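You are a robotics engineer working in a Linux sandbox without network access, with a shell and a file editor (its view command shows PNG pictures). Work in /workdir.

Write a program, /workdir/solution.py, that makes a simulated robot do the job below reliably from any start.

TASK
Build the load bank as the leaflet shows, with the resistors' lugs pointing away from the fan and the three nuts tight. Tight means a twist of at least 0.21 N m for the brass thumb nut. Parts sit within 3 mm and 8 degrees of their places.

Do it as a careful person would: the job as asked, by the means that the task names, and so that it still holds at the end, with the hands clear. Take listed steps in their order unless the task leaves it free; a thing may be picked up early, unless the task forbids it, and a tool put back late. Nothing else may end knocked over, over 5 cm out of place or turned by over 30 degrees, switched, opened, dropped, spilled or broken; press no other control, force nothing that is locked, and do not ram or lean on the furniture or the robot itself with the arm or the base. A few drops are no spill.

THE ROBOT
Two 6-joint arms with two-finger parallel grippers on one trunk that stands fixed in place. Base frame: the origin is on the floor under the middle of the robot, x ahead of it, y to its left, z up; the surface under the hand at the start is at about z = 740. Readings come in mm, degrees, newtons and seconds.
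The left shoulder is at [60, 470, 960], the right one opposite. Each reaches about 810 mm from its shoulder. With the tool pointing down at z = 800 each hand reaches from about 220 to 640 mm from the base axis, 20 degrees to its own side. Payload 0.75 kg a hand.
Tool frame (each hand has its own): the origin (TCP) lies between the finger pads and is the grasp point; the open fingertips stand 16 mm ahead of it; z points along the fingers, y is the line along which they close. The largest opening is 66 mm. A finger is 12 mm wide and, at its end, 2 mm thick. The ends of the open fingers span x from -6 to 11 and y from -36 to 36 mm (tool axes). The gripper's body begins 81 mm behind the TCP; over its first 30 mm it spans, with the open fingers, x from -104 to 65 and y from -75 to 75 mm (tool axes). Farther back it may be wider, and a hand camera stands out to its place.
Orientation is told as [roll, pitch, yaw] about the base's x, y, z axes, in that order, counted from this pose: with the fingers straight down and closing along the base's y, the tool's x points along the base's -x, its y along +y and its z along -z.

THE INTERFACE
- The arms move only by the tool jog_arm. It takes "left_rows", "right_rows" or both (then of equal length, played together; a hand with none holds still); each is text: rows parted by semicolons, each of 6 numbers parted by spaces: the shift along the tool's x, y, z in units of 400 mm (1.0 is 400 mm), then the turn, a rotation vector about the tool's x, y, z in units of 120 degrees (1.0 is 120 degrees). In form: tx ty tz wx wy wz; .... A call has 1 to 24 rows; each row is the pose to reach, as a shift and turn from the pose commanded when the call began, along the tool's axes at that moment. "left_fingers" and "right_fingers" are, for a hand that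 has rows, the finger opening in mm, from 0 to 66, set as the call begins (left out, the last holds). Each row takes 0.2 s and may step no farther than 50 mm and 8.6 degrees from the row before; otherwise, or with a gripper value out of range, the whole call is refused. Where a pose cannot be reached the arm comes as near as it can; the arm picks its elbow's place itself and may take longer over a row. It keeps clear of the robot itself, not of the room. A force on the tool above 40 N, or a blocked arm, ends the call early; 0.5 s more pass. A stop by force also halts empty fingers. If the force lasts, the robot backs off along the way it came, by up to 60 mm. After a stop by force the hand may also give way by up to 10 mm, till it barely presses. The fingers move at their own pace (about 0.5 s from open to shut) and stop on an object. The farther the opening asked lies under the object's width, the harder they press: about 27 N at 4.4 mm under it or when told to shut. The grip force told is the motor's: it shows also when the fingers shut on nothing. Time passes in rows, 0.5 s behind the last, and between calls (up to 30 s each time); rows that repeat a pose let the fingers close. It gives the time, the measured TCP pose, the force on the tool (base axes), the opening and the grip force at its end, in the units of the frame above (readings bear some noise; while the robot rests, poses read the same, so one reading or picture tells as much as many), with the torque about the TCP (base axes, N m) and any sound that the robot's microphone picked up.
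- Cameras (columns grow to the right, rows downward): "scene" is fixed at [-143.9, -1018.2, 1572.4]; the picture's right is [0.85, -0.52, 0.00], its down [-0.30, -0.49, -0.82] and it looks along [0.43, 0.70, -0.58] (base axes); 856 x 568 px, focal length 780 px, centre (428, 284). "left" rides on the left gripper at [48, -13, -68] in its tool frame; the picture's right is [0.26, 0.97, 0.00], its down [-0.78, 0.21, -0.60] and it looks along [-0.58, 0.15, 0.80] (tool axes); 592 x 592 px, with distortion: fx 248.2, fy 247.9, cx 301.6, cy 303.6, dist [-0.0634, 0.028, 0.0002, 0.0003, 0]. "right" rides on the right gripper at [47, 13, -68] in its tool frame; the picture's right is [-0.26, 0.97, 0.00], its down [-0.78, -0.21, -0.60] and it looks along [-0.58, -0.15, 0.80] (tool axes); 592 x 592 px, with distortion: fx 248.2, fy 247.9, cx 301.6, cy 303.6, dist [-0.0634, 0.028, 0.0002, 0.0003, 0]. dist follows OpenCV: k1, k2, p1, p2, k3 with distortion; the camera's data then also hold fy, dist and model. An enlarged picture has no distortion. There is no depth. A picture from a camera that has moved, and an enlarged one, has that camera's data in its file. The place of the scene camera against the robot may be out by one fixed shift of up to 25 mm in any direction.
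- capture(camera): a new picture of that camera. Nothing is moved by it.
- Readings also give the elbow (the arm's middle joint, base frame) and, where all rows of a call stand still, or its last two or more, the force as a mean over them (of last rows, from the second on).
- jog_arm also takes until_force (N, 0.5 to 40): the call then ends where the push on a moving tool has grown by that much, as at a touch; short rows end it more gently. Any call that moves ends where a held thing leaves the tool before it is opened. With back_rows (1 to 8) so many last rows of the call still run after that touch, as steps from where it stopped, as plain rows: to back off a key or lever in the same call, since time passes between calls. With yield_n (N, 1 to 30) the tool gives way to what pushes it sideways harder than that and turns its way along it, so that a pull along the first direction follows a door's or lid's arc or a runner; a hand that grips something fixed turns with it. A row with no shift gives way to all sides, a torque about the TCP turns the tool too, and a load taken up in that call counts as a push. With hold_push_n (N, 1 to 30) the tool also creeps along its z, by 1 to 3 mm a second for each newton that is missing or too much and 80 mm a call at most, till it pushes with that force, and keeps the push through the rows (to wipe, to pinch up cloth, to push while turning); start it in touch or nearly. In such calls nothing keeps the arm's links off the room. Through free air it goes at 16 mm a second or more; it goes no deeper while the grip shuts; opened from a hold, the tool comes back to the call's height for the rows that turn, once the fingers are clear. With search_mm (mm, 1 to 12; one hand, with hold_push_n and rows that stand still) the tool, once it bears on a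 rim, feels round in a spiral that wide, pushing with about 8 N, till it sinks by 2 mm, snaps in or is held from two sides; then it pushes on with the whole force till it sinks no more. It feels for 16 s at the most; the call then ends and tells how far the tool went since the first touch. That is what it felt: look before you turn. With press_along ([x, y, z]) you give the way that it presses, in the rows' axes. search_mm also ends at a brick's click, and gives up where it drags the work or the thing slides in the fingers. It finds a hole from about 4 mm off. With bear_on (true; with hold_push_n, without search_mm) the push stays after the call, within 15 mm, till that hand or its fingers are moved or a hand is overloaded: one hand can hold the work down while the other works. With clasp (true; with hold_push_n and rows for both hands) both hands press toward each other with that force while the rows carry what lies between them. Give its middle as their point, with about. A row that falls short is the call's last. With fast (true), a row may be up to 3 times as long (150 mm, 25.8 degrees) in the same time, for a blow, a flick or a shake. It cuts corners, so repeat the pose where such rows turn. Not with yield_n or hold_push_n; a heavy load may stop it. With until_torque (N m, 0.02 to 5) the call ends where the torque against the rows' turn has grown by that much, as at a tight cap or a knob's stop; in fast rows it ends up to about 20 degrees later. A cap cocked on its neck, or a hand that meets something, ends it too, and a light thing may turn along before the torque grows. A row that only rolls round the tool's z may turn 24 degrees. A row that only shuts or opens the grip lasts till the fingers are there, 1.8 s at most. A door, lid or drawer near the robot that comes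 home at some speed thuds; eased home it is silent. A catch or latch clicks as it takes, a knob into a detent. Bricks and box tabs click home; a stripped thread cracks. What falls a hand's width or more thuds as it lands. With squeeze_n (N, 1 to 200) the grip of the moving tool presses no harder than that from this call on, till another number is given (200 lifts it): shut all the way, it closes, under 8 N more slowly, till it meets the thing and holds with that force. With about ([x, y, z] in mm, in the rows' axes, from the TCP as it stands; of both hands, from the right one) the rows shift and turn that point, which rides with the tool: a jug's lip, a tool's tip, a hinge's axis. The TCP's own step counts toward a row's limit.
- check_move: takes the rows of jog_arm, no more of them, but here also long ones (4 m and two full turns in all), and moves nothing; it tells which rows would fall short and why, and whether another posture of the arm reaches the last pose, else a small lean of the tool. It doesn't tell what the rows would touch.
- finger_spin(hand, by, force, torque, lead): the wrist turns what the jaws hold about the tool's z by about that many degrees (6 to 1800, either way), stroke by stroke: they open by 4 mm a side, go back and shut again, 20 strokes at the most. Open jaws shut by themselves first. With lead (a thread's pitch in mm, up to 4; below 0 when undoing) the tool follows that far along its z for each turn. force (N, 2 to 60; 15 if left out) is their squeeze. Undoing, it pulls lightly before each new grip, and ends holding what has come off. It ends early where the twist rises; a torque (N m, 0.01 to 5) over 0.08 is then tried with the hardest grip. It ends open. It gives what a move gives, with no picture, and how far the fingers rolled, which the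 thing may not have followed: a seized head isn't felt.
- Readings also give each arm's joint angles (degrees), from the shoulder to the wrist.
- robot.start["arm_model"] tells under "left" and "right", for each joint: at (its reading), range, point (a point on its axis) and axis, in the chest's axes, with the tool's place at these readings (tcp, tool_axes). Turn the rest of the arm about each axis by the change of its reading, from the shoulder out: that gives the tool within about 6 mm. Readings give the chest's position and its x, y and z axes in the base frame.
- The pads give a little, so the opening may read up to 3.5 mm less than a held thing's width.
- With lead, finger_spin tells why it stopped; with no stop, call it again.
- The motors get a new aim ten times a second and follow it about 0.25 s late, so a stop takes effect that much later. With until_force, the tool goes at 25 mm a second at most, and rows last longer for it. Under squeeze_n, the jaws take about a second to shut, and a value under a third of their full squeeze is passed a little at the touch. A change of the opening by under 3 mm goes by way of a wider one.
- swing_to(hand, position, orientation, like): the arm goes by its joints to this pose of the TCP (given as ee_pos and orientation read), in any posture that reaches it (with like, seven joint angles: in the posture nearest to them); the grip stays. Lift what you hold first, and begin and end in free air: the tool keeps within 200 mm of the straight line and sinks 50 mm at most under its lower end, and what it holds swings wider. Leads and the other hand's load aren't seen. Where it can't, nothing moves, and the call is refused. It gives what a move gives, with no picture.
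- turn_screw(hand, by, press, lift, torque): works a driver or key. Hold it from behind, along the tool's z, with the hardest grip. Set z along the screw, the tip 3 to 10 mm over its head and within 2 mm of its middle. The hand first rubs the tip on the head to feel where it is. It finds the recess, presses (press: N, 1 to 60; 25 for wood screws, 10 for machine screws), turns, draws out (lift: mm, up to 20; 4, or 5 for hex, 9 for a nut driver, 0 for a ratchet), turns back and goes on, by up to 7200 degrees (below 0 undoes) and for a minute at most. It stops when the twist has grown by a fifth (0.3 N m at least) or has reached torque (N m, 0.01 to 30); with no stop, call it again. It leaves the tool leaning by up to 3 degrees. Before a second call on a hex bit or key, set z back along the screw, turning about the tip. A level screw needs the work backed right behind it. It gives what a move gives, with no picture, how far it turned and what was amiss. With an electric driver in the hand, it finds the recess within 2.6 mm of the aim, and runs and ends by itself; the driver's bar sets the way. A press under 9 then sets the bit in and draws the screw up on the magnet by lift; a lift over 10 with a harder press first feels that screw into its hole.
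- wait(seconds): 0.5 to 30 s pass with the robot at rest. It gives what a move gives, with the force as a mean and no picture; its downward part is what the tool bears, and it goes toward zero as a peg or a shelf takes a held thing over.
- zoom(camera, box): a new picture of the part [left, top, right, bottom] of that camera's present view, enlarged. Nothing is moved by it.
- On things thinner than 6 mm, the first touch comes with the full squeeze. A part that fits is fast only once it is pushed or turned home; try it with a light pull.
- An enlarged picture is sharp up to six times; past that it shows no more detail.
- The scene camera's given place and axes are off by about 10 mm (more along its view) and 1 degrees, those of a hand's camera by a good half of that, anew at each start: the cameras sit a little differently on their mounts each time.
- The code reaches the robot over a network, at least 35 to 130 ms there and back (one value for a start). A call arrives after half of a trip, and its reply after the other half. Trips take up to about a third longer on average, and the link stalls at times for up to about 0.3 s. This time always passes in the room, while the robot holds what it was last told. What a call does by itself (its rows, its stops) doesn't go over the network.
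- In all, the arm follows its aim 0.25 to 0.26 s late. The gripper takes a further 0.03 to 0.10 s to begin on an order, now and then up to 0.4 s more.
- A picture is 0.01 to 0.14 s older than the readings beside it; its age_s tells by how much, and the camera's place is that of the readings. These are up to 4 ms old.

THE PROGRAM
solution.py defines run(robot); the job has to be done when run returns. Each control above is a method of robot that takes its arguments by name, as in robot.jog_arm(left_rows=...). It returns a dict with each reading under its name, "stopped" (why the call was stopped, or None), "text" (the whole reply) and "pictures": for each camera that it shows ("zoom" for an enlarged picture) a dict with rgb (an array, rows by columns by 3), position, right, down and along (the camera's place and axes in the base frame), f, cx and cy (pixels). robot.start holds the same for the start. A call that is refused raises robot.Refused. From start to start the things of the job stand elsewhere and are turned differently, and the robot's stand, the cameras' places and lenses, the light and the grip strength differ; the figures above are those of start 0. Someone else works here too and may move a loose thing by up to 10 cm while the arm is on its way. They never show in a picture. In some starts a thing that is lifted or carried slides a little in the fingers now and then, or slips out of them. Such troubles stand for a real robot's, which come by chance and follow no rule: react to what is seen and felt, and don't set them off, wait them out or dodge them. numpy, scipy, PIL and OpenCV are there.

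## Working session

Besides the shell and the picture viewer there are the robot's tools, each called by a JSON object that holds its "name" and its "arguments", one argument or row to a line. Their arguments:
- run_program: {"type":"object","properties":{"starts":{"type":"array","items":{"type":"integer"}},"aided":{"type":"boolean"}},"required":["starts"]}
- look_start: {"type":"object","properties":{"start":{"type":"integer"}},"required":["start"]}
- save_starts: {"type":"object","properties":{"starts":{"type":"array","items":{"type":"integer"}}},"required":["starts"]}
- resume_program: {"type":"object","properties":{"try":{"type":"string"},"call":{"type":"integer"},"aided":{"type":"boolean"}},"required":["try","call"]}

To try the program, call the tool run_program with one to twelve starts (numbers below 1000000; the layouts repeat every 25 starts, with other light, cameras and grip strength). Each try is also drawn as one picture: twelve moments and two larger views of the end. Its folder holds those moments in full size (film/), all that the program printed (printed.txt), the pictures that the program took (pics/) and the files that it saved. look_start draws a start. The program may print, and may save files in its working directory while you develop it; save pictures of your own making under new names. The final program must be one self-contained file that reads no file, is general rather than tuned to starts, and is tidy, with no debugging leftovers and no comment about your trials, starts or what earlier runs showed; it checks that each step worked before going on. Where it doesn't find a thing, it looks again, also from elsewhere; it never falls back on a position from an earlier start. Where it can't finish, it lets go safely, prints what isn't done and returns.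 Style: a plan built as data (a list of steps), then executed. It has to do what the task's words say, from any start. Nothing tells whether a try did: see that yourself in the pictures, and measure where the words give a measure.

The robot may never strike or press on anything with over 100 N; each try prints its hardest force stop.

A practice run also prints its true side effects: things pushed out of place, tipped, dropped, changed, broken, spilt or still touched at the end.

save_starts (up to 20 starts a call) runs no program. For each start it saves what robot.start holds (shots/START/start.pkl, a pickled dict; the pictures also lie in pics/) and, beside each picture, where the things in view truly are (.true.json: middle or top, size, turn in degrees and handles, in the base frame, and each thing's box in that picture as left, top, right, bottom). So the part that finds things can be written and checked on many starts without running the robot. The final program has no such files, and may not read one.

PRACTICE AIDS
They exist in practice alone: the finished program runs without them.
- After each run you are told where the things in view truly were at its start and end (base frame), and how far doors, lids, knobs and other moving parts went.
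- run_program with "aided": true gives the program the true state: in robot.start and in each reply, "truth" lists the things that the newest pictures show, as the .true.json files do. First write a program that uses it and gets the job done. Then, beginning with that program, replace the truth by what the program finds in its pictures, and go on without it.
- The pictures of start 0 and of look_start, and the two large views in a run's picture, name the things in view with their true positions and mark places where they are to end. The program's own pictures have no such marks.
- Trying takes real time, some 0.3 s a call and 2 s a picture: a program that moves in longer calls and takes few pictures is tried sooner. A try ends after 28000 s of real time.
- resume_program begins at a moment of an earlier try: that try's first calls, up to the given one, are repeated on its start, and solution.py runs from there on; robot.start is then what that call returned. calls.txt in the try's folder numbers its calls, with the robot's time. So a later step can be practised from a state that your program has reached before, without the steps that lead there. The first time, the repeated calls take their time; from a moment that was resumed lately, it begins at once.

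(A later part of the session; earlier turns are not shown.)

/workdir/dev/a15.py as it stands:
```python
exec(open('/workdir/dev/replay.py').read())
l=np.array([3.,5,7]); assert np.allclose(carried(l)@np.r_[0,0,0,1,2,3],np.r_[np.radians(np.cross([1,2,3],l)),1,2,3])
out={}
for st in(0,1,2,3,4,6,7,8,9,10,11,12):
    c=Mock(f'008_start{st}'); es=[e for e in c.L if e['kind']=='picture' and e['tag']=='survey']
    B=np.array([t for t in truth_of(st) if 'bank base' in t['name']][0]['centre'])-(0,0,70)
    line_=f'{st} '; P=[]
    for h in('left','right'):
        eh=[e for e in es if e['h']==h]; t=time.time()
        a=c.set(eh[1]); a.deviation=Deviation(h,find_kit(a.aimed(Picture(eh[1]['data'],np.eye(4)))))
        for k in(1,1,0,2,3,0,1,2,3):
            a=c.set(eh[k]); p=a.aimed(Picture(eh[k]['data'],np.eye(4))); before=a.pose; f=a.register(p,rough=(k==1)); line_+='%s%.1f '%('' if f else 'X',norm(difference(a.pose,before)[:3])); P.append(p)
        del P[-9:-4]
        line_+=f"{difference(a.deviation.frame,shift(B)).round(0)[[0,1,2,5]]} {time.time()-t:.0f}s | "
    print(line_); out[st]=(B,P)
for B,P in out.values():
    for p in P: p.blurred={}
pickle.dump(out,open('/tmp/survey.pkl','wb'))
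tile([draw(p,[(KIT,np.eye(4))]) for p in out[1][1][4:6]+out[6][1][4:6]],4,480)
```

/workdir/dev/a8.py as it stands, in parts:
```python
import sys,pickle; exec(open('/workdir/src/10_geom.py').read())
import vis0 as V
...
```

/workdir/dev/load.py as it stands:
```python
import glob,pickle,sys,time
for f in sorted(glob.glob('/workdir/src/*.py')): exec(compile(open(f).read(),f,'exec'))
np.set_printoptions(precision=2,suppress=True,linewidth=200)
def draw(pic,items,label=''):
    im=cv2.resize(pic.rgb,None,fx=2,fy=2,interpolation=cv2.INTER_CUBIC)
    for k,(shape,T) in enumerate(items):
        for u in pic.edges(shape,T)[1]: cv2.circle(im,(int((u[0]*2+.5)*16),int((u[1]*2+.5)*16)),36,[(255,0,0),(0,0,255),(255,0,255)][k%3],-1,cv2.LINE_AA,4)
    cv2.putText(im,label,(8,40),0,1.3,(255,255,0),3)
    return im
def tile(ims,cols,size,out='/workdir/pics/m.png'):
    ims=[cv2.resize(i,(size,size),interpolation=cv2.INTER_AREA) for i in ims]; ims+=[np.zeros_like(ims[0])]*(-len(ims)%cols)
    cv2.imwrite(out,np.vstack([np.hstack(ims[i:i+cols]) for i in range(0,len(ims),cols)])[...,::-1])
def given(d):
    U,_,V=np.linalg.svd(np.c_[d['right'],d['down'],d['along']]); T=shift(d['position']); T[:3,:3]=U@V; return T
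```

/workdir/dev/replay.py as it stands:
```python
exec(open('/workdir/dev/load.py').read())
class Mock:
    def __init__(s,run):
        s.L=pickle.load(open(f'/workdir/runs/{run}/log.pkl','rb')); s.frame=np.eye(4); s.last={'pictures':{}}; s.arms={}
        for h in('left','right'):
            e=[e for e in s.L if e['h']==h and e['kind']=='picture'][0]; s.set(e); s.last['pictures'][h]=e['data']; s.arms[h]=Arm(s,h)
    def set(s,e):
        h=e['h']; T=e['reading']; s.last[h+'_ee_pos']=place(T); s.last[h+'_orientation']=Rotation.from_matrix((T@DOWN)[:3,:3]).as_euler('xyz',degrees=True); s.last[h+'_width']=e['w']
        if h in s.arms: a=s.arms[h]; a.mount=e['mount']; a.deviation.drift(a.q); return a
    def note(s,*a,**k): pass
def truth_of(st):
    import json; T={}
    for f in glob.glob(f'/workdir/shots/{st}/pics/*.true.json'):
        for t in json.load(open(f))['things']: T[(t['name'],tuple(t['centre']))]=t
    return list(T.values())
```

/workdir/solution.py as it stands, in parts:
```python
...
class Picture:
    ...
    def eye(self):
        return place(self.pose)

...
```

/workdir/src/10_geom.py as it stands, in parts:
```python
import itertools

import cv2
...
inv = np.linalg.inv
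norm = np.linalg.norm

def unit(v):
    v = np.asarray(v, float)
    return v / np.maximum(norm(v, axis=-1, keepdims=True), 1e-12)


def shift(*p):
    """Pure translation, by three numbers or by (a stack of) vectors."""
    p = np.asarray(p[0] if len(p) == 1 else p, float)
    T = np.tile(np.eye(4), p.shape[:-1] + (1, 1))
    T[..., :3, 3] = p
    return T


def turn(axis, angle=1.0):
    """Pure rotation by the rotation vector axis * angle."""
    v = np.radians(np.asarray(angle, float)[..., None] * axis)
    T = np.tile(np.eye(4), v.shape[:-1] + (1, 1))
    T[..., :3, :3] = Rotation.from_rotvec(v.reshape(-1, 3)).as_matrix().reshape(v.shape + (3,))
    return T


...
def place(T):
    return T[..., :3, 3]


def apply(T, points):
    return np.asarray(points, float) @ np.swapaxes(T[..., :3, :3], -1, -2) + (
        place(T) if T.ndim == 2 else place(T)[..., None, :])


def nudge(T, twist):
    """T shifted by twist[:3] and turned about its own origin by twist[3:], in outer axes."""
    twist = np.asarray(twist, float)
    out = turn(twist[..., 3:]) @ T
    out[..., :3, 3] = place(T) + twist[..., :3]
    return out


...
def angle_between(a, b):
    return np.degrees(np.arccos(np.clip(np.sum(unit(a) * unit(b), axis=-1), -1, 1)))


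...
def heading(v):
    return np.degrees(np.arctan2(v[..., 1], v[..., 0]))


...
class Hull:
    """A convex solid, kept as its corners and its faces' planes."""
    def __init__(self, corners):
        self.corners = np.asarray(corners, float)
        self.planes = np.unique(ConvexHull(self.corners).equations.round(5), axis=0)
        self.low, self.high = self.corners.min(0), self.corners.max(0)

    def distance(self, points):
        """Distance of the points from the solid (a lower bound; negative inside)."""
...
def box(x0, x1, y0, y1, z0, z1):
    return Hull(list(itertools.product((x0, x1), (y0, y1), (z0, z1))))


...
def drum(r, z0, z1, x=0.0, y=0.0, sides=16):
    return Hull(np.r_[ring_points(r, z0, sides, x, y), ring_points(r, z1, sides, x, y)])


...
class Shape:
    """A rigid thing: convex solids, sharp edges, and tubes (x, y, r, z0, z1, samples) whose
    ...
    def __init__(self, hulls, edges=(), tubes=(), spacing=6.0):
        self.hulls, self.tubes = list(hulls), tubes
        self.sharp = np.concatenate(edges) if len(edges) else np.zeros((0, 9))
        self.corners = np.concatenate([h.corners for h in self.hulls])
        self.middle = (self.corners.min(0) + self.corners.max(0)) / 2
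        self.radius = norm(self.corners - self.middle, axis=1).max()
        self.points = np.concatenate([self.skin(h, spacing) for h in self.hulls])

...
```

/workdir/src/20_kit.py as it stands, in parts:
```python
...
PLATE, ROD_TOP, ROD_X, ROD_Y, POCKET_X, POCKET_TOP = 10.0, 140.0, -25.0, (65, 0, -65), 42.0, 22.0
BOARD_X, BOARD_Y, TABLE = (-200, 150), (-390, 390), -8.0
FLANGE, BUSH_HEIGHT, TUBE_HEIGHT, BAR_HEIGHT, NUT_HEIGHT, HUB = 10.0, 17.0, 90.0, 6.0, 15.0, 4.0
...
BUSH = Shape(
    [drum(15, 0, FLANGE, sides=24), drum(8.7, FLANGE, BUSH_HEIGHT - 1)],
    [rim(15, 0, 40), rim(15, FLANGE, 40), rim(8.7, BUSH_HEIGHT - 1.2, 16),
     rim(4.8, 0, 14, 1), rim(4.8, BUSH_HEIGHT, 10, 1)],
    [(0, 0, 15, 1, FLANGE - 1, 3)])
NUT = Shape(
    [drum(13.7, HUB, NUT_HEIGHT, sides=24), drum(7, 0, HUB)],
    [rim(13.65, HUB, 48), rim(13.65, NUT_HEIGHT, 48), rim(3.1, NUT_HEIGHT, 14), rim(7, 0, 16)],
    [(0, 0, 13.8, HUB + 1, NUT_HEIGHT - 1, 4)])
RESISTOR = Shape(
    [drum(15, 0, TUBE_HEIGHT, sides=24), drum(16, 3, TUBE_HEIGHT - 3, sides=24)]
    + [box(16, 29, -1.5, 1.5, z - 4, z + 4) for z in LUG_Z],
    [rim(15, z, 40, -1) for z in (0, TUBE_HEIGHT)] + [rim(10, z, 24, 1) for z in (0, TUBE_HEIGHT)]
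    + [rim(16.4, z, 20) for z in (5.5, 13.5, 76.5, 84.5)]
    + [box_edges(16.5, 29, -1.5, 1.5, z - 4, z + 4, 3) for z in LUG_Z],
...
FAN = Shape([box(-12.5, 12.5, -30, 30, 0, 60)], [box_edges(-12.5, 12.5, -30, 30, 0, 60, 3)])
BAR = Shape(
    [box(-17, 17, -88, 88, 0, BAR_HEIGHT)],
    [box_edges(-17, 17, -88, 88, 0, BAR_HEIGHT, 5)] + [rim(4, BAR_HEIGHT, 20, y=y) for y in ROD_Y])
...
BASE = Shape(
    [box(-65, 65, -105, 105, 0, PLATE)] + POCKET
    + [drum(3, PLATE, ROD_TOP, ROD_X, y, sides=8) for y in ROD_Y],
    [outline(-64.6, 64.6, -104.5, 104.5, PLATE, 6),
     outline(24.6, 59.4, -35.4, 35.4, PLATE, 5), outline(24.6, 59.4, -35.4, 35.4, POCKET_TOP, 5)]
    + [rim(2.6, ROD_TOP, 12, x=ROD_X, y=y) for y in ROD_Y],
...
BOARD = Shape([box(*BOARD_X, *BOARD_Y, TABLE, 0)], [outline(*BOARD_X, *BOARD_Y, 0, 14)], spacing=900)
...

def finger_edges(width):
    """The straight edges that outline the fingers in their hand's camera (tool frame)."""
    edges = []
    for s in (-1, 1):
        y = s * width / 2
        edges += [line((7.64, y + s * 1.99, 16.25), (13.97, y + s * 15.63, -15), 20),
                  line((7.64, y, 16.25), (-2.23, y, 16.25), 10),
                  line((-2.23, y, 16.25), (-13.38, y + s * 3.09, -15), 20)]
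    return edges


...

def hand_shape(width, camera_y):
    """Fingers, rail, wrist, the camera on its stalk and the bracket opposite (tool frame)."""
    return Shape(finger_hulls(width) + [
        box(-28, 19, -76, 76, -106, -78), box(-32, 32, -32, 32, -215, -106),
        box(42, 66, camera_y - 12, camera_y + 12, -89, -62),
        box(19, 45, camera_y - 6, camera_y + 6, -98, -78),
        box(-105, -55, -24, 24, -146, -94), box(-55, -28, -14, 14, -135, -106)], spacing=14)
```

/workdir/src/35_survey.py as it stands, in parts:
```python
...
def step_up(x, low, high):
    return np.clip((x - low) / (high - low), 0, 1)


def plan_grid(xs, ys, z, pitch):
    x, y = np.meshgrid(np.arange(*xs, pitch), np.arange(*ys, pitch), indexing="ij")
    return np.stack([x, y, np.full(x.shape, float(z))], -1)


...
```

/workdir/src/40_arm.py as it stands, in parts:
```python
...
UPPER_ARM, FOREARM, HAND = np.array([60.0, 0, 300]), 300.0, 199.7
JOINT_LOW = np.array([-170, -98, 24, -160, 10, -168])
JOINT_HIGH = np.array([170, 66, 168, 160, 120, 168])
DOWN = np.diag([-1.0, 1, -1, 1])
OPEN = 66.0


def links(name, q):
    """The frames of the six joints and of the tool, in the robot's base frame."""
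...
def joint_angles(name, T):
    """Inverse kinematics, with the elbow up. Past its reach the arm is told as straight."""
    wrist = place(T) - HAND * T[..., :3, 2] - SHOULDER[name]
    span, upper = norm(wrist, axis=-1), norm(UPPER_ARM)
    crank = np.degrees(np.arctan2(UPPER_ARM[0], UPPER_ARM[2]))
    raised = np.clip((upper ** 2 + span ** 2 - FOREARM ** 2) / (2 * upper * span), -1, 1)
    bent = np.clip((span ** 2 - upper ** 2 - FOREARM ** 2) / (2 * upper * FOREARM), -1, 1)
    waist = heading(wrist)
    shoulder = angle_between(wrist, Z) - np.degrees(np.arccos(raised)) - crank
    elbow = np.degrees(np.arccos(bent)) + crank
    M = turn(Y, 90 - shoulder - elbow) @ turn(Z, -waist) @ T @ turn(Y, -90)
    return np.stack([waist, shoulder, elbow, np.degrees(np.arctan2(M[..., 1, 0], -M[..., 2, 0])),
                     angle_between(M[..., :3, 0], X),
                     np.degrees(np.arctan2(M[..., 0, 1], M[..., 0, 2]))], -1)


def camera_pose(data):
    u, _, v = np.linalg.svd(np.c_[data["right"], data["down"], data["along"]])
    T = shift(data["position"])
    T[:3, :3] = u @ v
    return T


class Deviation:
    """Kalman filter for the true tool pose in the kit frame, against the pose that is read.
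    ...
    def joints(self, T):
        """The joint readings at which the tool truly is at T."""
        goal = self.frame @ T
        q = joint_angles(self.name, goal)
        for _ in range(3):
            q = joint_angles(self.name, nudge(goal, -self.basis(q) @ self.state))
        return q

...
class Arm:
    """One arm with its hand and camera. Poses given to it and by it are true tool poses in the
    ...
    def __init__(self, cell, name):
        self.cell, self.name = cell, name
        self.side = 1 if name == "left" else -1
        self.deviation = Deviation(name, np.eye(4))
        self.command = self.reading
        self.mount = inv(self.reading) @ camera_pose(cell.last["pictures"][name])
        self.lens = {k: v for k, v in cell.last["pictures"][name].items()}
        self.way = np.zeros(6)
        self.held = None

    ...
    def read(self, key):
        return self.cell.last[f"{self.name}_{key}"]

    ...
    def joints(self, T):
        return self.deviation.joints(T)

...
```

View /workdir/pics/m.png

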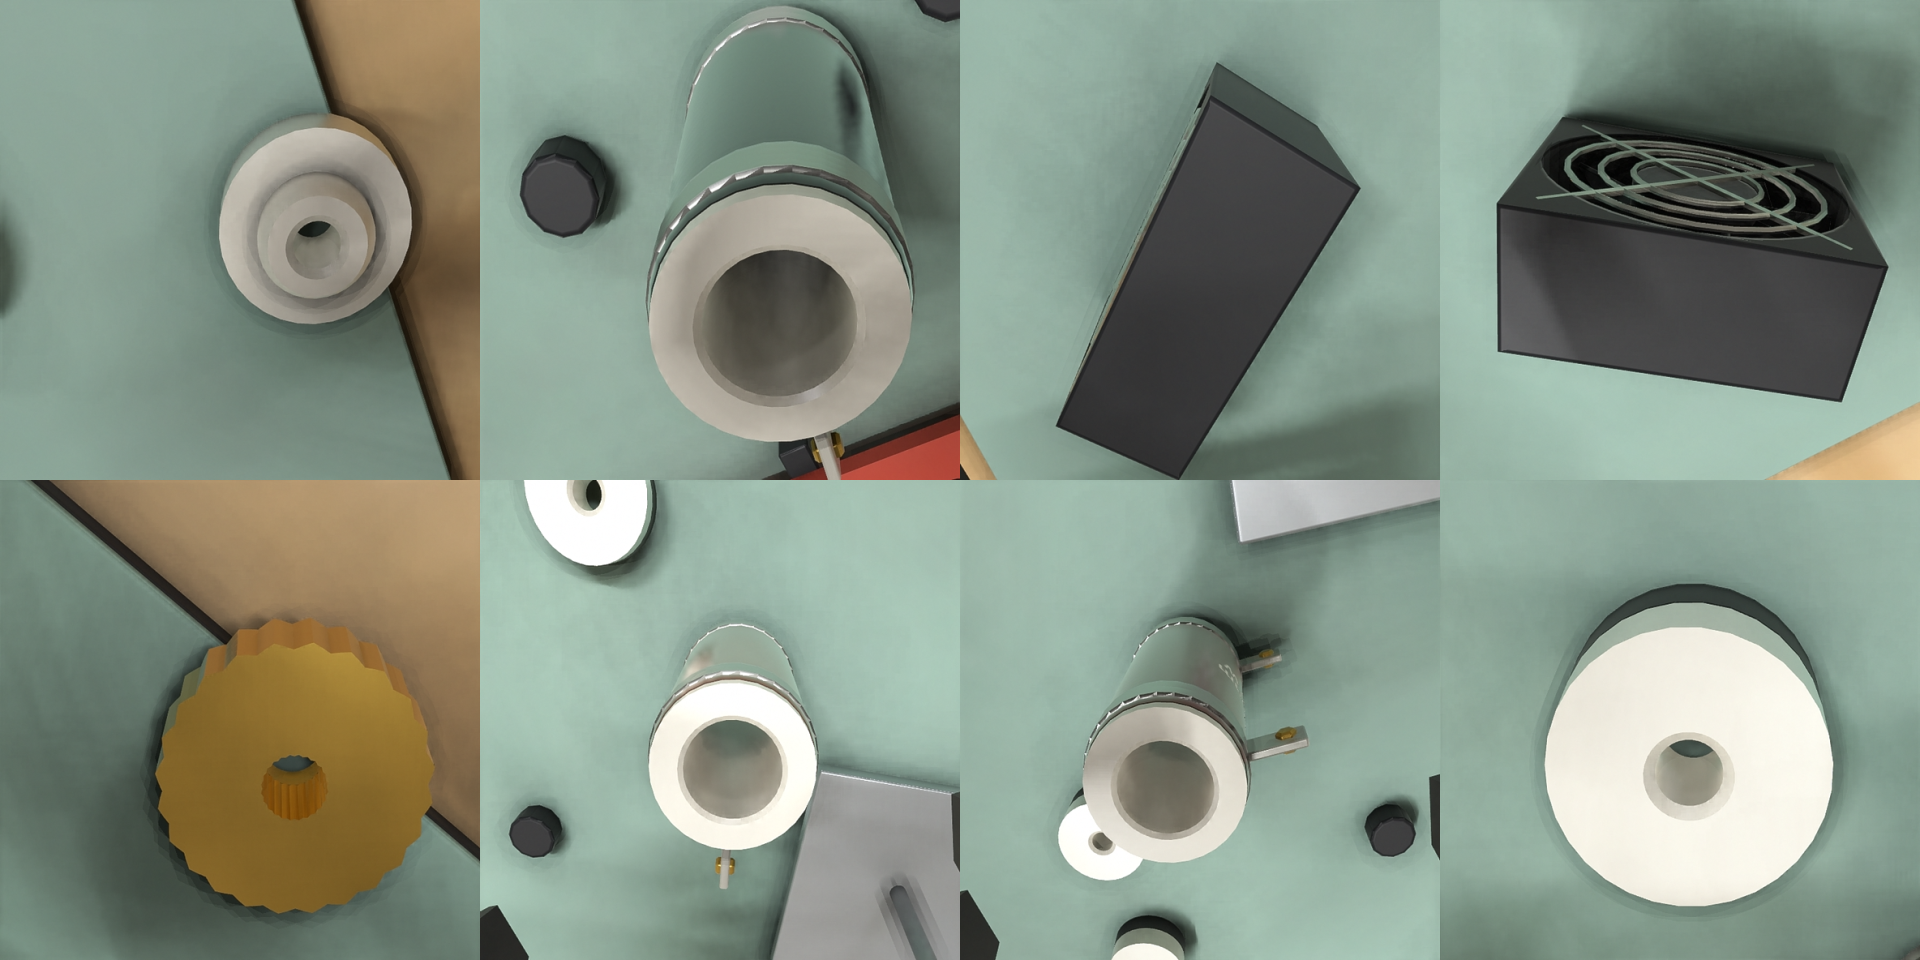

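```bash
cd /workdir
python3 - <<'E'
s=open('/workdir/src/40_arm.py').read()
a=s.index("    M = turn(Y, 90 - shoulder"); b=s.index('def camera_pose')
s=s[:a]+'''    w, p = np.radians(waist), np.radians(shoulder + elbow - 90)
    across = np.stack([-np.sin(w), np.cos(w), 0 * w], -1)
    along = np.stack([np.cos(w) * np.cos(p), np.sin(w) * np.cos(p), -np.sin(p)], -1)
    x, y, z = (T[..., :3, k] for k in range(3))
    wrist = [np.arctan2(dot(across, z), dot(np.cross(across, along), z)),
             np.arccos(np.clip(dot(along, z), -1, 1)), np.arctan2(dot(along, y), -dot(along, x))]
    return np.stack([waist, shoulder, elbow, *np.degrees(wrist)], -1)


def strain(q):
    """How awkward a posture is: nought well inside the joints' ranges, infinite outside."""
    room = np.minimum(q - JOINT_LOW, JOINT_HIGH - q)
    return np.where(room.min(-1) < 0, np.inf, (np.maximum(1 - room / EASY, 0) ** 2).sum(-1)
                    + np.square(q[..., 3] / 110))


'''+s[b:]
s=s.replace('''JOINT_LOW = np.array([-170, -98, 24, -160, 10, -168])
JOINT_HIGH = np.array([170, 66, 168, 160, 120, 168])
DOWN = np.diag([-1.0, 1, -1, 1])
OPEN = 66.0
''','''JOINT_LOW = np.array([-170, -98, 22, -130, 9, -170])
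JOINT_HIGH = np.array([170, 68, 160, 130, 122, 170])
EASY = np.array([10, 8, 22, 10, 16, 25])
''')
open('/workdir/src/40_arm.py','w').write(s)
s=open('/workdir/src/10_geom.py').read()
s=s.replace('''def unit(v):''','''def dot(a, b):
    return np.einsum("...i,...i", a, b)


def unit(v):''')
s=s.replace("np.sum(unit(a) * unit(b), axis=-1)","dot(unit(a), unit(b))")
s=s.replace("import itertools\n","import functools\nimport itertools\n")
open('/workdir/src/10_geom.py','w').write(s)
s=open('/workdir/src/20_kit.py').read()
s=s.replace('''

def finger_edges(''','''PEGS = Shape([drum(9, 0, 13, -25, y, sides=8) for y in (200, 280, -200)]
             + [drum(3.5, 0, 13, -125, y, sides=6) for y in (180, 240, 300)]
             + [drum(16, 0, 9, -125, y, sides=12) for y in (-180, -240, -300)]
             + [box(49, 101, y - 4, y + 4, 0, 12) for y in (217, 283)])
ROOM = Shape([box(-235, 900, -900, 900, -60, TABLE), BOARD.hulls[0],
              Hull([(x, y, z) for x, z in ((183, TABLE), (265, 300), (900, TABLE), (900, 300))
                    for y in (-420, 420)])], spacing=2000)

# The hand, in its tool frame. GRIP is the middle between the fingertips.
DOWN, GRIP, OPEN = np.diag([-1.0, 1, -1, 1]), np.array([2.7, 0, 15.5]), 66.0


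def finger_edges(''')
s=s.replace('''def hand_shape(width, camera_y):''','''@functools.lru_cache(maxsize=None)
def hand_shape(width, camera_y):''')
s=s.replace('''        box(-28, 19, -76, 76, -106, -78), box(-32, 32, -32, 32, -215, -106),
        box(42, 66, camera_y - 12, camera_y + 12, -89, -62),
        box(19, 45, camera_y - 6, camera_y + 6, -98, -78),
        box(-105, -55, -24, 24, -146, -94), box(-55, -28, -14, 14, -135, -106)], spacing=14)
''','''        box(-30, 21, -78, 78, -108, -76), box(-35, 35, -35, 35, -225, -106),
        box(40, 69, camera_y - 15, camera_y + 15, -92, -59),
        box(19, 45, camera_y - 8, camera_y + 8, -100, -76),
        box(-108, -52, -27, 27, -149, -91), box(-55, -28, -16, 16, -137, -104)], spacing=900)


FOREARM_SHAPE = Shape([box(-300, 25, -36, 36, -36, 36)], spacing=900)


class Kind:
    """A sort of part: its shape, the ways in which it can be held and those in which it rests.
    A hold is (point, headings of the hand, width there, cost)."""

    def __init__(self, name, shape, holds, rests):
        self.name, self.shape, self.rests = name, shape, rests
        leans = np.arange(-180, 180, 7.5)
        table = [(shift(point) @ turn(Z, yaw) @ turn(Y, leans) @ DOWN @ shift(-GRIP), width, cost)
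                 for point, yaws, width, cost in holds for yaw in yaws]
        self.grasps = np.concatenate([row[0] for row in table])
        self.widths, self.costs = (np.repeat([row[k] for row in table], len(leans)) for k in (1, 2))


AROUND = range(0, 360, 15)
UPRIGHT = np.eye(4)


def lying(shape, radius):
    return shift(0, 0, radius) @ turn(X, 90) @ shift(0, 0, -shape.middle[2])


def inverted(shape):
    return shift(0, 0, 2 * shape.middle[2]) @ turn(X, 180)


KINDS = {kind.name: kind for kind in [
    Kind("fan", FAN, [((0, 0, 40), (90, 270), 25, 0), ((0, 0, 30), (90, 270), 25, 0.2),
                      ((0, 0, 20), (90, 270), 25, 0.3), ((0, 0, 40), (0, 180), 60, 2),
                      ((0, 0, 20), (0, 180), 60, 2)],
         [UPRIGHT, shift(0, 0, 12.5) @ turn(Y, 90) @ shift(0, 0, -30)]),
    Kind("tie bar", BAR, [((0, y, 3), (90, 270), 34, abs(y) / 25) for y in (0, -16, 16, -48, 48)],
         [UPRIGHT]),
    Kind("bush", BUSH, [((0, 0, 5), AROUND, 30, 0)], [UPRIGHT, inverted(BUSH), lying(BUSH, 15)]),
    Kind("nut", NUT, [((0, 0, 9), AROUND, 27.5, 0)], [UPRIGHT, inverted(NUT), lying(NUT, 13.8)])] + [
    Kind(f"{colour} resistor", RESISTOR, [((0, 0, z), AROUND, 32, 0) for z in (18, 72)],
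         [UPRIGHT, lying(RESISTOR, 16.5)]) for colour in ("green", "brown", "black")]}


class Thing:
    """A part and where it was last seen; once it is built in, `step` tells by which step."""

    def __init__(self, kind, pose):
        self.kind, self.pose, self.step = kind, pose, None

    @property
    def shape(self):
        return self.kind.shape

    @property
    def middle(self):
        return apply(self.pose, self.shape.middle)
''')
open('/workdir/src/20_kit.py','w').write(s)
E
cat > src/50_plan.py <<'E'


# ======================================================================================
# Planning: which hand takes a part how, and whether it has to be set down on the way.
# ======================================================================================

def gap(shape, T, other, U):
    """Distance between two shapes in their poses, as far as it is under 30 mm."""
    least = 30.0
    for a, b, M in ((shape, other, inv(T) @ U), (other, shape, inv(U) @ T)):
        points = apply(M, b.points)
        points = points[np.all((points > a.low - least) & (points < a.high + least), 1)]
        if len(points):
            least = min(least, a.distance(points).min())
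    return least


class Space:
    """What stands in the way of an arm, leaving out some things."""

    def __init__(self, things, without=()):
        self.solids = [(BASE, UPRIGHT), (PEGS, UPRIGHT)] + [
            (thing.shape, thing.pose) for thing in things if thing not in without]

    def around(self, shape, T, skip=0):
        middle = apply(T, shape.middle)
        return min([gap(shape, T, other, U) for other, U in self.solids[skip:]
                    if norm(apply(U, other.middle) - middle) < shape.radius + other.radius + 30] + [30])

    def room(self, arm, T, width, q):
        """Clearance of the hand and forearm; the fingertips may come nearer to the ground."""
        hand = hand_shape(round(width), arm.camera_y)
        forearm = inv(arm.deviation.frame) @ links(arm.name, q)[3]
        ground = ROOM.distance(np.r_[apply(T, hand.corners), apply(forearm, FOREARM_SHAPE.corners)])
        return min(self.around(hand, T), self.around(FOREARM_SHAPE, forearm), 2 + 4 * ground.min())


def lean_of(T):
    return angle_between(T[..., :3, 2], -Z)


class Station:
    """A pose in which a part is taken or left, and how high the hand goes straight up from it."""

    def __init__(self, pose, rise=45.0, cost=0.0, margin=16, seat=False):
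        self.pose, self.rise, self.cost, self.margin, self.seat = pose, rise, cost, margin, seat


class Leg:
    """One carry: an arm takes a thing with one of its kind's grasps and brings it to a station."""

    def __init__(self, arm, thing, grasp, station, opening, cost):
        self.arm, self.thing, self.station, self.opening, self.cost = arm, thing, station, opening, cost
        self.grasp, self.width = thing.kind.grasps[grasp], thing.kind.widths[grasp]


class Planner:
    """Finds the cheapest chain of carries that brings a thing to one of the goal stations."""

    CARRY = 2.5

    def __init__(self, arms, things, thing, without=()):
        self.arms, self.thing, self.kind = list(arms), thing, thing.kind
        self.space = Space(things, [thing, *without])
        self.openings = {}

    def estimate(self, stations):
        """Costs by station, arm and grasp, as far as reach and posture tell them."""
        poses = np.array([s.pose for s in stations])
        down = -np.einsum("si,gi->sg", poses[:, 2, :3], self.kind.grasps[:, :3, 2])
        skew = np.abs(np.einsum("si,gi->sg", poses[:, 2, :3], self.kind.grasps[:, :3, 1]))
        s, g = np.nonzero((down > np.cos(np.radians(68))) & (skew < 0.2))
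        tools = poses[s] @ self.kind.grasps[g]
        above = shift(np.outer(np.array([station.rise for station in stations])[s], Z)) @ tools
        common = (np.square(lean_of(tools) / 55) + 4 * skew[s, g] + self.kind.costs[g] / 2
                  + np.array([station.cost for station in stations])[s])
        costs = np.full((len(stations), len(self.arms), len(self.kind.grasps)), np.inf, np.float32)
        for a, arm in enumerate(self.arms):
            q = [joint_angles(arm.name, arm.deviation.frame @ T) for T in (tools, above)]
            costs[s, a, g] = common + np.maximum(*map(strain, q))
        return costs

    def surcharge(self, station, a, g):
        """What a closer look adds to the estimate; infinite where the hand has no room."""
        arm, grasp, width = self.arms[a], self.kind.grasps[g], self.kind.widths[g]
        if gap(hand_shape(round(width + 7), arm.camera_y), grasp, self.kind.shape, UPRIGHT) < 2.3:
            return np.inf
        heights = np.linspace(0, station.rise, int(station.rise / 16) + 2)
        tools = shift(np.outer(heights, Z)) @ station.pose @ grasp
        qs = arm.joints(tools)
        if not np.isfinite(strain(qs)).all():
            return np.inf
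        best = np.inf
        for margin, extra in {(station.margin, 0), (8, 0.4 * (station.margin > 8))}:
            opening, room = min(OPEN, width + margin), 30
            for T, q in zip(tools, qs):
                room = min(room, self.space.room(arm, T, opening, q)) if room > 2 else room
            cost = extra + 1.2 * step_up(-room, -10, -2) ** 2 if room > 2 else np.inf
            if cost < best:
                best, self.openings[station, a, g] = cost, opening
        return best

    def solve(self, goals, stops=(), limit=np.inf):
        """The first leg of the best chain that costs less than the limit, or None."""
        stations = [Station(self.thing.pose), *goals, *stops]
        costs, checked, first = self.estimate(stations), set(), 1 + len(goals)
        for _ in range(1500):
            total, chain = self.best_chain(costs, first)
            if total >= limit:
                break
            fresh = [node for node in chain if node not in checked]
            if not fresh:
                (_, a, g), (s, _, _) = chain[:2]
                return Leg(self.arms[a], self.thing, g, stations[s], self.openings[stations[0], a, g], total)
            for s, a, g in fresh:
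                checked.add((s, a, g))
                costs[s, a, g] += self.surcharge(stations[s], a, g)
                if np.isinf(costs[s, a, g]):
                    break
        return None

    def best_chain(self, costs, first):
        """Cost and nodes (station, arm, grasp) of the best chain with up to two stops."""
        flat = costs.reshape(len(costs), -1)
        goals, stops = flat[1:first], flat[first:]
        to_go = [goals.min(0)]
        at_stop = []
        for _ in range(2 if len(stops) else 0):
            at_stop.append((stops + to_go[-1]).min(1) + self.CARRY)
            to_go.append((stops + at_stop[-1][:, None]).min(0))
        totals = flat[0] + np.array(to_go)
        level, hold = np.unravel_index(np.argmin(totals), totals.shape)
        total, nodes = totals[level, hold], [(0, hold)]
        for k in reversed(range(level)):
            stop = np.argmin(stops[:, hold] + at_stop[k])
            nodes.append((first + stop, hold))
            hold = np.argmin(stops[stop] + to_go[k])
            nodes.append((first + stop, hold))
        nodes.append((1 + np.argmin(goals[:, hold]), hold))
        return total, [(s, *divmod(hold, costs.shape[2])) for s, hold in nodes]

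    def free_spots(self, count):
        """Open places on the board, well apart, the roomiest and most central first."""
        grid = plan_grid((-150, 101), (-340, 341), 0, 15).reshape(-1, 3)
        solid = np.concatenate([apply(T, shape.points) for shape, T in self.space.solids])
        need = self.kind.shape.radius * (self.kind.name == "tie bar") + 30
        distance = np.array([(norm(solid[:, :2] - p[:2], axis=1) - 0.2 * solid[:, 2]).min() for p in grid])
        middle = place(inv(self.arms[0].deviation.frame) @ shift(360, 0, 750))
        worth = np.minimum(distance - min(need, 50), 25) - norm(grid - middle, axis=1) / 12
        spots = []
        for k in np.argsort(-worth):
            if distance[k] > 24 and all(norm(grid[k] - p) > 75 for p in spots):
                spots.append(grid[k])
        return spots[:count]

    def stops(self, rests, count):
        """Stations at which the thing can be set down to be taken anew."""
        found = []
        for spot, rest, yaw in itertools.product(self.free_spots(count), rests, range(0, 360, 30)):
            pose = shift(spot) @ turn(Z, yaw) @ rest
            corners = apply(pose, self.kind.shape.corners)
            room = self.space.around(self.kind.shape, pose)
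            if room > 10 and corners[:, 0].min() > BOARD_X[0] - 15:
                found.append(Station(pose, cost=0.3 * (1 - room / 30) + (lean_of(rest) % 180 > 1)))
        return found

    def plan(self, goals):
        direct = self.solve(goals)
        if direct is not None and direct.cost < self.CARRY + 1:
            return direct
        limit = np.inf if direct is None else direct.cost
        level = [rest for rest in self.kind.rests
                 if min(angle_between(rest[2, :3], T[2, :3]) for T in (self.thing.pose, goals[0].pose)) < 30]
        return (self.solve(goals, self.stops(level, 5), limit) or direct
                or self.solve(goals, self.stops(self.kind.rests, 8)))
E
python3 - <<'E'
s=open('/workdir/src/10_geom.py').read()
s=s.replace('''        self.middle = (self.corners.min(0) + self.corners.max(0)) / 2
''','''        self.low, self.high = self.corners.min(0), self.corners.max(0)
        self.middle = (self.low + self.high) / 2
''')
open('/workdir/src/10_geom.py','w').write(s)
s=open('/workdir/src/20_kit.py').read()
s=s.replace("(0, 0, -shape.middle[2])","(0, 0, -shape.middle[2])")
open('/workdir/src/20_kit.py','w').write(s)
s=open('/workdir/src/40_arm.py').read()
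s=s.replace('''        self.side = 1 if name == "left" else -1
''','''        self.side = 1 if name == "left" else -1
        self.camera_y = -14 * self.side
''')
open('/workdir/src/40_arm.py','w').write(s)
E
cat > src/60_steps.py <<'E'


# ======================================================================================
# The job, as the leaflet shows it.
# ======================================================================================

class Step:
    """A part, its seat, the turns about the upright that suit it there, and the height at
    which its underside meets the rod or pocket that leads it in."""

    def __init__(self, title, kind, seat, yaws, entry, drops=(0,), tighten=False):
        self.title, self.kind, self.seat, self.yaws = title, KINDS[kind], seat, yaws
        self.entry, self.drops, self.tighten = entry, drops, tighten
        self.floor = apply(seat, self.kind.shape.corners)[:, 2].min()

    def seats(self):
        return [nudge(self.seat, (0, 0, 0, 0, 0, yaw)) for yaw in self.yaws]

    def goals(self):
        return [Station(shift(drop * Z) @ seat, self.entry - self.floor - drop + 14, drop / 40, 8, seat=True)
                for seat in self.seats() for drop in self.drops]


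def on_rod(y, z, pose=UPRIGHT):
    return shift(ROD_X, y, z) @ pose


TUBE_FOOT = PLATE + FLANGE
TUBE_TOP = TUBE_FOOT + TUBE_HEIGHT
BAR_FOOT = TUBE_TOP + FLANGE
RODS = dict(zip(("left", "middle", "right"), ROD_Y))
STEPS = (
    [Step("fan in its pocket", "fan", shift(POCKET_X, 0, PLATE), (0, 180), POCKET_TOP + 10)]
    + [Step(f"lower bush on the {rod} rod", "bush", on_rod(y, PLATE), AROUND, ROD_TOP, (0, 14, 28, 42))
       for rod, y in RODS.items()]
    + [Step(f"{colour} resistor on the {rod} rod", f"{colour} resistor", on_rod(y, TUBE_FOOT, turn(Z, 180)), (0,), ROD_TOP)
       for colour, (rod, y) in zip(("green", "brown", "black"), RODS.items())]
    + [Step(f"upper bush on the {rod} rod", "bush", on_rod(y, BAR_FOOT, turn(X, 180)), AROUND, ROD_TOP)
       for rod, y in RODS.items()]
    + [Step("tie bar over the rods", "tie bar", on_rod(0, BAR_FOOT), (0, 180), ROD_TOP)]
    + [Step(f"nut tight on the {rod} rod", "nut", on_rod(y, BAR_FOOT + BAR_HEIGHT), AROUND, ROD_TOP, tighten=True)
       for rod, y in RODS.items()])
E
cat > dev/truthmap.py <<'E'

def things_from(truth):
    B=np.array([t for t in truth if 'bank base' in t['name']][0]['centre'])-(0,0,70); out=[]
    for t in truth:
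        k=[k for k in KINDS if k in t['name']]
        if not k: continue
        k=KINDS[k[0]]; tilt=t.get('tilt') or 0; mid=np.array([0,0,k.shape.middle[2]]); yaw=t['yaw']-90
        R=turn(X,180) if tilt>150 else turn(Y,-tilt) if tilt>5 else turn(Z,yaw)
        T=shift(np.array(t['centre'])-B)@R@shift(-mid); low=apply(T,k.shape.corners)[:,2].min()
        if tilt<5: T=shift(0,0,min((0,-8,12,10,20,120,126),key=lambda z:abs(z-low))-low)@T
        out.append(Thing(k,T))
    return B,out
E
cat > dev/a19.py <<'E'
exec(open('/workdir/dev/replay.py').read()); exec(open('/workdir/dev/truthmap.py').read())
c=Mock('008_start0')
for st in map(int,sys.argv[1:]):
    B,things=things_from(truth_of(st)); print('start',st,B,len(things))
    for a in c.arms.values(): a.deviation=Deviation(a.name,shift(B))
    for step in STEPS:
        out=''; t=time.time()
        cand=[x for x in things if x.kind is step.kind and x.step is None and (step.kind.name!='bush' or (x.pose[2,2]>0)==(step.seat[2,2]>0))]
        for n in range(4):
            legs=[l for l in(Planner(c.arms.values(),things,x).plan(step.goals()) for x in cand) if l]
            if not legs: out+=' NONE'; break
            l=min(legs,key=lambda l:l.cost); cand=[l.thing]; T=l.station.pose@l.grasp
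            out+=' | %s c%.1f lean%.0f/%.0f az%.0f o%.0f %s'%(l.arm.name[0],l.cost,lean_of(l.thing.pose@l.grasp),lean_of(T),heading(-T[:3,0]),l.opening,'drop%.0f'%(l.station.pose-step.seat)[2,3] if l.station.seat else place(l.station.pose)[:2].round())
            l.thing.pose=l.station.pose
            if l.station.seat: l.thing.pose=step.seat; l.thing.step=step; break
        print(' ',step.title[:22].ljust(22),'%4.1fs'%(time.time()-t),out)
E
python3 dev/a19.py 0 2
```

```text
start 0 [ 520. -190.  748.] 14
  fan in its pocket       0.5s  | r c0.9 lean15/15 az-90 o41 drop0
  lower bush on the left 20.1s  | r c1.4 lean30/30 az-45 o46 drop14
  lower bush on the midd 38.2s  NONE
  lower bush on the righ 37.6s  NONE
  green resistor on the   0.0s  | r c0.7 lean30/30 az-30 o48 drop0
  brown resistor on the   0.1s  | r c0.0 lean0/0 az-45 o48 drop0
  black resistor on the   0.7s  | l c2.6 lean15/15 az-60 o48 [-150.  125.] | r c0.0 lean0/0 az-45 o48 drop0
  upper bush on the left 95.4s  NONE
  upper bush on the midd 100.9s  NONE
  upper bush on the righ 85.0s  NONE
  tie bar over the rods   0.6s  NONE
  nut tight on the left   0.1s  | r c0.0 lean0/0 az90 o44 drop0
  nut tight on the middl  0.1s  | r c0.1 lean8/8 az30 o44 drop0
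  nut tight on the right  0.0s  | r c0.4 lean10/30 az30 o44 drop0
start 2 [520.  10. 748.] 14
  fan in its pocket       2.5s  | r c8.4 lean0/0 az180 o41 [-150.  -55.] | l c5.7 lean68/68 az-90 o41 drop0
  lower bush on the left  9.1s  | l c1.0 lean30/30 az-45 o46 drop14
  lower bush on the midd  4.1s  | l c1.1 lean30/30 az-0 o46 drop14
  lower bush on the righ  1.3s  | l c1.9 lean38/38 az-15 o46 drop14
  green resistor on the   0.1s  | l c1.9 lean45/45 az-105 o48 drop0
  brown resistor on the   0.1s  | r c0.9 lean30/30 az30 o48 drop0
  black resistor on the   0.1s  | l c1.5 lean45/45 az165 o48 drop0
  upper bush on the left  5.2s  | r c1.9 lean38/38 az60 o46 drop0
  upper bush on the midd  6.8s  | r c1.3 lean23/23 az45 o46 drop0
  upper bush on the righ  6.0s  | r c1.0 lean15/15 az-105 o46 drop0
  tie bar over the rods   0.0s  | l c0.9 lean23/23 az90 o50 drop0
  nut tight on the left   2.1s  | l c0.2 lean8/8 az105 o44 drop0
  nut tight on the middl  1.0s  | r c0.7 lean23/23 az45 o44 drop0
  nut tight on the right  0.5s  | r c0.7 lean24/22 az45 o44 drop0
```

```bash
cd /workdir && python3 - <<'E'
s=open('/workdir/src/50_plan.py').read()
a=s.index('    def estimate('); b=s.index('    def best_chain')
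s=s[:a]+'''    def estimate(self, stations):
        """Costs by station, arm and grasp, as far as reach and posture tell them, and a key
        for each station and grasp that is the same where the hand's way is the same."""
        poses, rises = np.array([s.pose for s in stations]), np.array([s.rise for s in stations])
        down = -np.einsum("si,gi->sg", poses[:, 2, :3], self.kind.grasps[:, :3, 2])
        skew = np.abs(np.einsum("si,gi->sg", poses[:, 2, :3], self.kind.grasps[:, :3, 1]))
        s, g = np.nonzero((down > np.cos(np.radians(68))) & (skew < 0.2) & self.kind.usable)
        tools = poses[s] @ self.kind.grasps[g]
        marks = np.c_[place(tools), 50 * tools[:, :3, 0], 50 * tools[:, :3, 2], rises[s], self.kind.widths[g]]
        _, some, key = np.unique((marks + 0.13).round() @ np.sqrt(np.arange(2, 13) ** 2 + 1),
                                 return_index=True, return_inverse=True)
        keys = np.full(down.shape, -1)
        keys[s, g] = key
        common = (np.square(lean_of(tools) / 55) + 4 * skew[s, g] + self.kind.costs[g] / 2
                  + np.array([station.cost for station in stations])[s])
        ends = tools[some], shift(np.outer(rises[s][some], Z)) @ tools[some]
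        costs = np.full((len(stations), len(self.arms), len(self.kind.grasps)), np.inf, np.float32)
        for a, arm in enumerate(self.arms):
            low, high = (strain(joint_angles(arm.name, arm.deviation.frame @ T)) for T in ends)
            costs[s, a, g] = common + np.maximum(low, high)[key]
        return costs, keys

    def surcharge(self, station, arm, g):
        """What a closer look adds to the estimate (infinite where the hand has no room), and
        how far the fingers may open there."""
        heights = np.linspace(0, station.rise, int(station.rise / 16) + 2)
        tools = shift(np.outer(heights, Z)) @ station.pose @ self.kind.grasps[g]
        qs = arm.joints(tools)
        best = np.inf, OPEN
        for margin in sorted({station.margin, 8}, reverse=True):
            opening, room = min(OPEN, self.kind.widths[g] + margin), 30 * np.isfinite(strain(qs)).all()
            for T, q in zip(tools, qs):
                room = min(room, self.space.room(arm, T, opening, q)) if room > 2 else room
            if room > 2 and best[0] > 0.4:
                cost = 0.4 * (margin < station.margin) + 1.2 * step_up(-room, -10, -2) ** 2
                best = min(best, (cost, opening))
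        return best

    def solve(self, goals, stops=(), limit=np.inf):
        """The first leg of the best chain that costs less than the limit, or None."""
        stations = [Station(self.thing.pose), *goals, *stops]
        (costs, keys), openings = self.estimate(stations), {}
        for _ in range(2500):
            total, chain = self.best_chain(costs, 1 + len(goals))
            if total >= limit:
                break
            fresh = [(s, a, g) for s, a, g in chain if (keys[s, g], a) not in openings]
            if not fresh:
                (_, a, g), (s, _, _) = chain[:2]
                return Leg(self.arms[a], self.thing, g, stations[s], openings[keys[0, g], a], total)
            for s, a, g in fresh:
                if (keys[s, g], a) not in openings:
                    extra, openings[keys[s, g], a] = self.surcharge(stations[s], self.arms[a], g)
                    costs[:, a][keys == keys[s, g]] += extra
                    if np.isinf(extra):
                        break
        return None

'''+s[b:]
s=s.replace("        self.openings = {}\n","")
open('/workdir/src/50_plan.py','w').write(s)
s=open('/workdir/src/20_kit.py').read()
s=s.replace('''len(leans)) for k in (1, 2))
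''','''len(leans)) for k in (1, 2))

    @functools.cached_property
    def usable(self):
        """The grasps in which the hand touches the part with its fingertips alone."""
        usable = np.ones(len(self.grasps), bool)
        for width in set(self.widths):
            chosen = self.widths == width
            points = apply(inv(self.grasps[chosen]), self.shape.points)
            depth = [hull.distance(points).min(1) for hull in hand_shape(round(width + 7), 0).hulls]
            usable[chosen] = np.min(depth, 0) > 2.3
        return usable
''')
open('/workdir/src/20_kit.py','w').write(s)
E
time python3 dev/a19.py 0 2
```

```text
start 0 [ 520. -190.  748.] 14
  fan in its pocket       0.4s  | r c0.9 lean15/15 az-90 o41 drop0
  lower bush on the left  2.5s  | r c1.1 lean0/0 az15 o46 drop42
  lower bush on the midd  2.9s  | r c1.4 lean30/30 az-0 o46 drop14
  lower bush on the righ  5.2s  | l c3.7 lean15/15 az-60 o46 [-150.  125.] | r c1.1 lean30/30 az150 o46 drop14
  green resistor on the   0.7s  | r c0.7 lean30/30 az-30 o48 drop0
  brown resistor on the   0.6s  | r c0.0 lean0/0 az-45 o48 drop0
  black resistor on the   1.1s  | l c2.6 lean15/15 az-60 o48 [-150.  125.] | r c0.0 lean0/0 az-45 o48 drop0
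  upper bush on the left  5.5s  | r c0.8 lean0/0 az135 o46 drop0
  upper bush on the midd  4.0s  | r c0.8 lean0/0 az135 o46 drop0
  upper bush on the righ  2.0s  | r c0.8 lean0/0 az135 o46 drop0
  tie bar over the rods   0.8s  NONE
  nut tight on the left   0.2s  | r c0.0 lean0/0 az90 o44 drop0
  nut tight on the middl  0.0s  | r c0.1 lean8/8 az30 o44 drop0
  nut tight on the right  0.0s  | r c0.4 lean10/30 az30 o44 drop0
start 2 [520.  10. 748.] 14
  fan in its pocket       1.8s  | r c8.4 lean0/0 az180 o41 [-150.  -55.] | l c5.7 lean68/68 az-90 o41 drop0
  lower bush on the left  2.7s  | l c1.0 lean30/30 az-45 o46 drop14
  lower bush on the midd  1.3s  | l c1.1 lean30/30 az-0 o46 drop14
  lower bush on the righ  0.4s  | l c1.9 lean38/38 az-15 o46 drop14
  green resistor on the   0.1s  | l c1.9 lean45/45 az-105 o48 drop0
  brown resistor on the   0.1s  | r c0.9 lean30/30 az30 o48 drop0
  black resistor on the   0.1s  | l c1.5 lean45/45 az165 o48 drop0
  upper bush on the left  1.5s  | r c1.9 lean38/38 az60 o46 drop0
  upper bush on the midd  1.4s  | r c1.3 lean23/23 az45 o46 drop0
  upper bush on the righ  0.9s  | r c1.0 lean15/15 az-105 o46 drop0
  tie bar over the rods   0.1s  | l c0.9 lean23/23 az90 o50 drop0
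  nut tight on the left   1.2s  | l c0.2 lean8/8 az105 o44 drop0
  nut tight on the middl  0.7s  | r c0.7 lean23/23 az45 o44 drop0
  nut tight on the right  0.5s  | r c0.7 lean24/22 az45 o44 drop0
real	0m39.171s
user	0m39.907s
sys	0m0.461s
```

```bash
cd /workdir && python3 - <<'E'
s=open('/workdir/src/20_kit.py').read()
a=s.index('    Kind("fan"'); b=s.index('         [UPRIGHT, shift(0, 0, 12.5)')
s=s[:a]+'''    Kind("fan", FAN, [((0, y, z), (90, 270), 25, abs(y) / 40 + abs(z - 42) / 40)
                      for y in (0, -17, 17) for z in (42, 18)]
         + [((0, 0, z), (0, 180), 60, 3) for z in (42, 18)],
'''+s[b:]
open('/workdir/src/20_kit.py','w').write(s)
E
cat > dev/a20.py <<'E'
exec(open('/workdir/dev/replay.py').read()); exec(open('/workdir/dev/truthmap.py').read())
c=Mock('008_start0')
B,things=things_from(truth_of(0))
for a in c.arms.values(): a.deviation=Deviation(a.name,shift(B))
x=[t for t in things if t.kind.name=='tie bar'][0]; k=x.kind; print(x.pose,k.usable.mean())
P=Planner(c.arms.values(),[x],x); st=Station(x.pose)
for a in c.arms.values():
  for g,G in enumerate(k.grasps):
    T=x.pose@G; q=a.joints(T)
    if lean_of(T)<70 and q[2]>12 and q[1]<76: print(a.name,k.usable[g],'%.0f'%lean_of(T),(place(T)).round(),q.round(),strain(q).round(1),P.surcharge(st,a,g))
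E
python3 dev/a20.py | head -40
```

```text
[[ -1.   0.   0.  75.]
 [ -0.  -1.   0. 250.]
 [  0.   0.   1.  12.]
 [  0.   0.   0.   1.]] 0.8166666666666667
left False 68 [ 75. 263.  23.] [-22.  75.  41. -77.  62. 108.] inf (inf, 66.0)
left False 60 [ 75. 262.  25.] [-23.  73.  40. -68.  60. 101.] inf (inf, 66.0)
left True 52 [ 75. 261.  27.] [-24.  72.  37. -57.  59.  92.] inf (inf, 66.0)
left True 45 [ 75. 259.  28.] [-26.  73.  32. -46.  62.  82.] inf (inf, 66.0)
left True 38 [ 75. 262.  26.] [ -27.   76.   23.  -36.   67. -107.] inf (inf, 66.0)
left True 45 [ 75. 263.  24.] [-26.  72.  33. -47.  61. -97.] inf (inf, 66.0)
left True 52 [ 75. 264.  22.] [-24.  72.  38. -58.  59. -87.] inf (inf, 66.0)
left True 60 [ 75. 265.  20.] [-23.  73.  40. -68.  60. -79.] inf (inf, 66.0)
left True 68 [ 75. 265.  18.] [-21.  76.  40. -77.  62. -71.] inf (inf, 66.0)
left True 68 [ 75. 279.  23.] [-20.  73.  44. -78.  63. 111.] inf (inf, 66.0)
left True 60 [ 75. 278.  25.] [-21.  71.  44. -69.  60. 104.] inf (inf, 66.0)
left True 52 [ 75. 277.  27.] [-23.  70.  42. -58.  59.  95.] inf (inf, 66.0)
left True 45 [ 75. 275.  28.] [-24.  70.  38. -48.  60.  86.] inf (inf, 66.0)
left True 38 [ 75. 273.  29.] [-26.  72.  30. -37.  65.  76.] inf (inf, 66.0)
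left True 38 [ 75. 278.  26.] [ -26.   71.   32.  -38.   64. -103.] inf (inf, 66.0)
left True 45 [ 75. 279.  24.] [-24.  69.  39. -48.  60. -93.] inf (inf, 66.0)
left True 52 [ 75. 280.  22.] [-23.  70.  43. -59.  59. -84.] inf (inf, 66.0)
left True 60 [ 75. 281.  20.] [-21.  71.  45. -69.  60. -76.] inf (inf, 66.0)
left True 68 [ 75. 281.  18.] [-20.  74.  44. -78.  63. -69.] inf (inf, 66.0)
left False 60 [ 75. 246.  25.] [-24.  75.  35. -66.  60.  97.] inf (inf, 66.0)
left False 52 [ 75. 245.  27.] [-26.  75.  31. -56.  60.  88.] inf (inf, 66.0)
left True 52 [ 75. 248.  22.] [-25.  75.  32. -56.  60. -91.] inf (inf, 66.0)
left True 60 [ 75. 249.  20.] [-24.  76.  35. -67.  59. -82.] inf (inf, 66.0)
left True 68 [ 75. 311.  23.] [-17.  71.  51. -78.  65. 115.] inf (inf, 66.0)
left True 60 [ 75. 310.  25.] [-18.  68.  51. -69.  61. 109.] 1.4 (np.float64(0.08663310297215715), np.int64(50))
left True 52 [ 75. 309.  27.] [-20.  66.  50. -60.  60. 101.] 0.9 (np.float64(0.13056341888838133), np.int64(50))
left True 45 [ 75. 307.  28.] [-22.  65.  47. -50.  59.  92.] 0.7 (np.float64(0.17624103780665118), np.int64(50))
left True 38 [ 75. 305.  29.] [-24.  66.  42. -39.  62.  83.] 0.7 (np.float64(0.21973577830321953), np.int64(50))
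left True 30 [ 75. 303.  30.] [-26.  68.  35. -29.  66.  74.] inf (inf, 66.0)
left True 23 [ 75. 301.  30.] [-28.  75.  18. -20.  77.  65.] inf (inf, 66.0)
left True 23 [ 75. 306.  28.] [ -27.   73.   23.  -21.   74. -113.] inf (inf, 66.0)
left True 30 [ 75. 308.  27.] [ -25.   67.   36.  -30.   66. -105.] 1.1 (np.float64(0.25739936674401376), np.int64(50))
left True 38 [ 75. 310.  26.] [-23.  66.  43. -40.  61. -96.] 0.6 (np.float64(0.21973577830321953), np.int64(50))
left True 45 [ 75. 311.  24.] [-21.  65.  48. -50.  59. -87.] 0.7 (np.float64(0.17624103780665118), np.int64(50))
left True 52 [ 75. 312.  22.] [-20.  66.  50. -60.  59. -79.] 0.9 (np.float64(1.1893707395446267), np.int64(50))
left True 60 [ 75. 313.  20.] [-18.  68.  51. -70.  61. -71.] inf (inf, 66.0)
```

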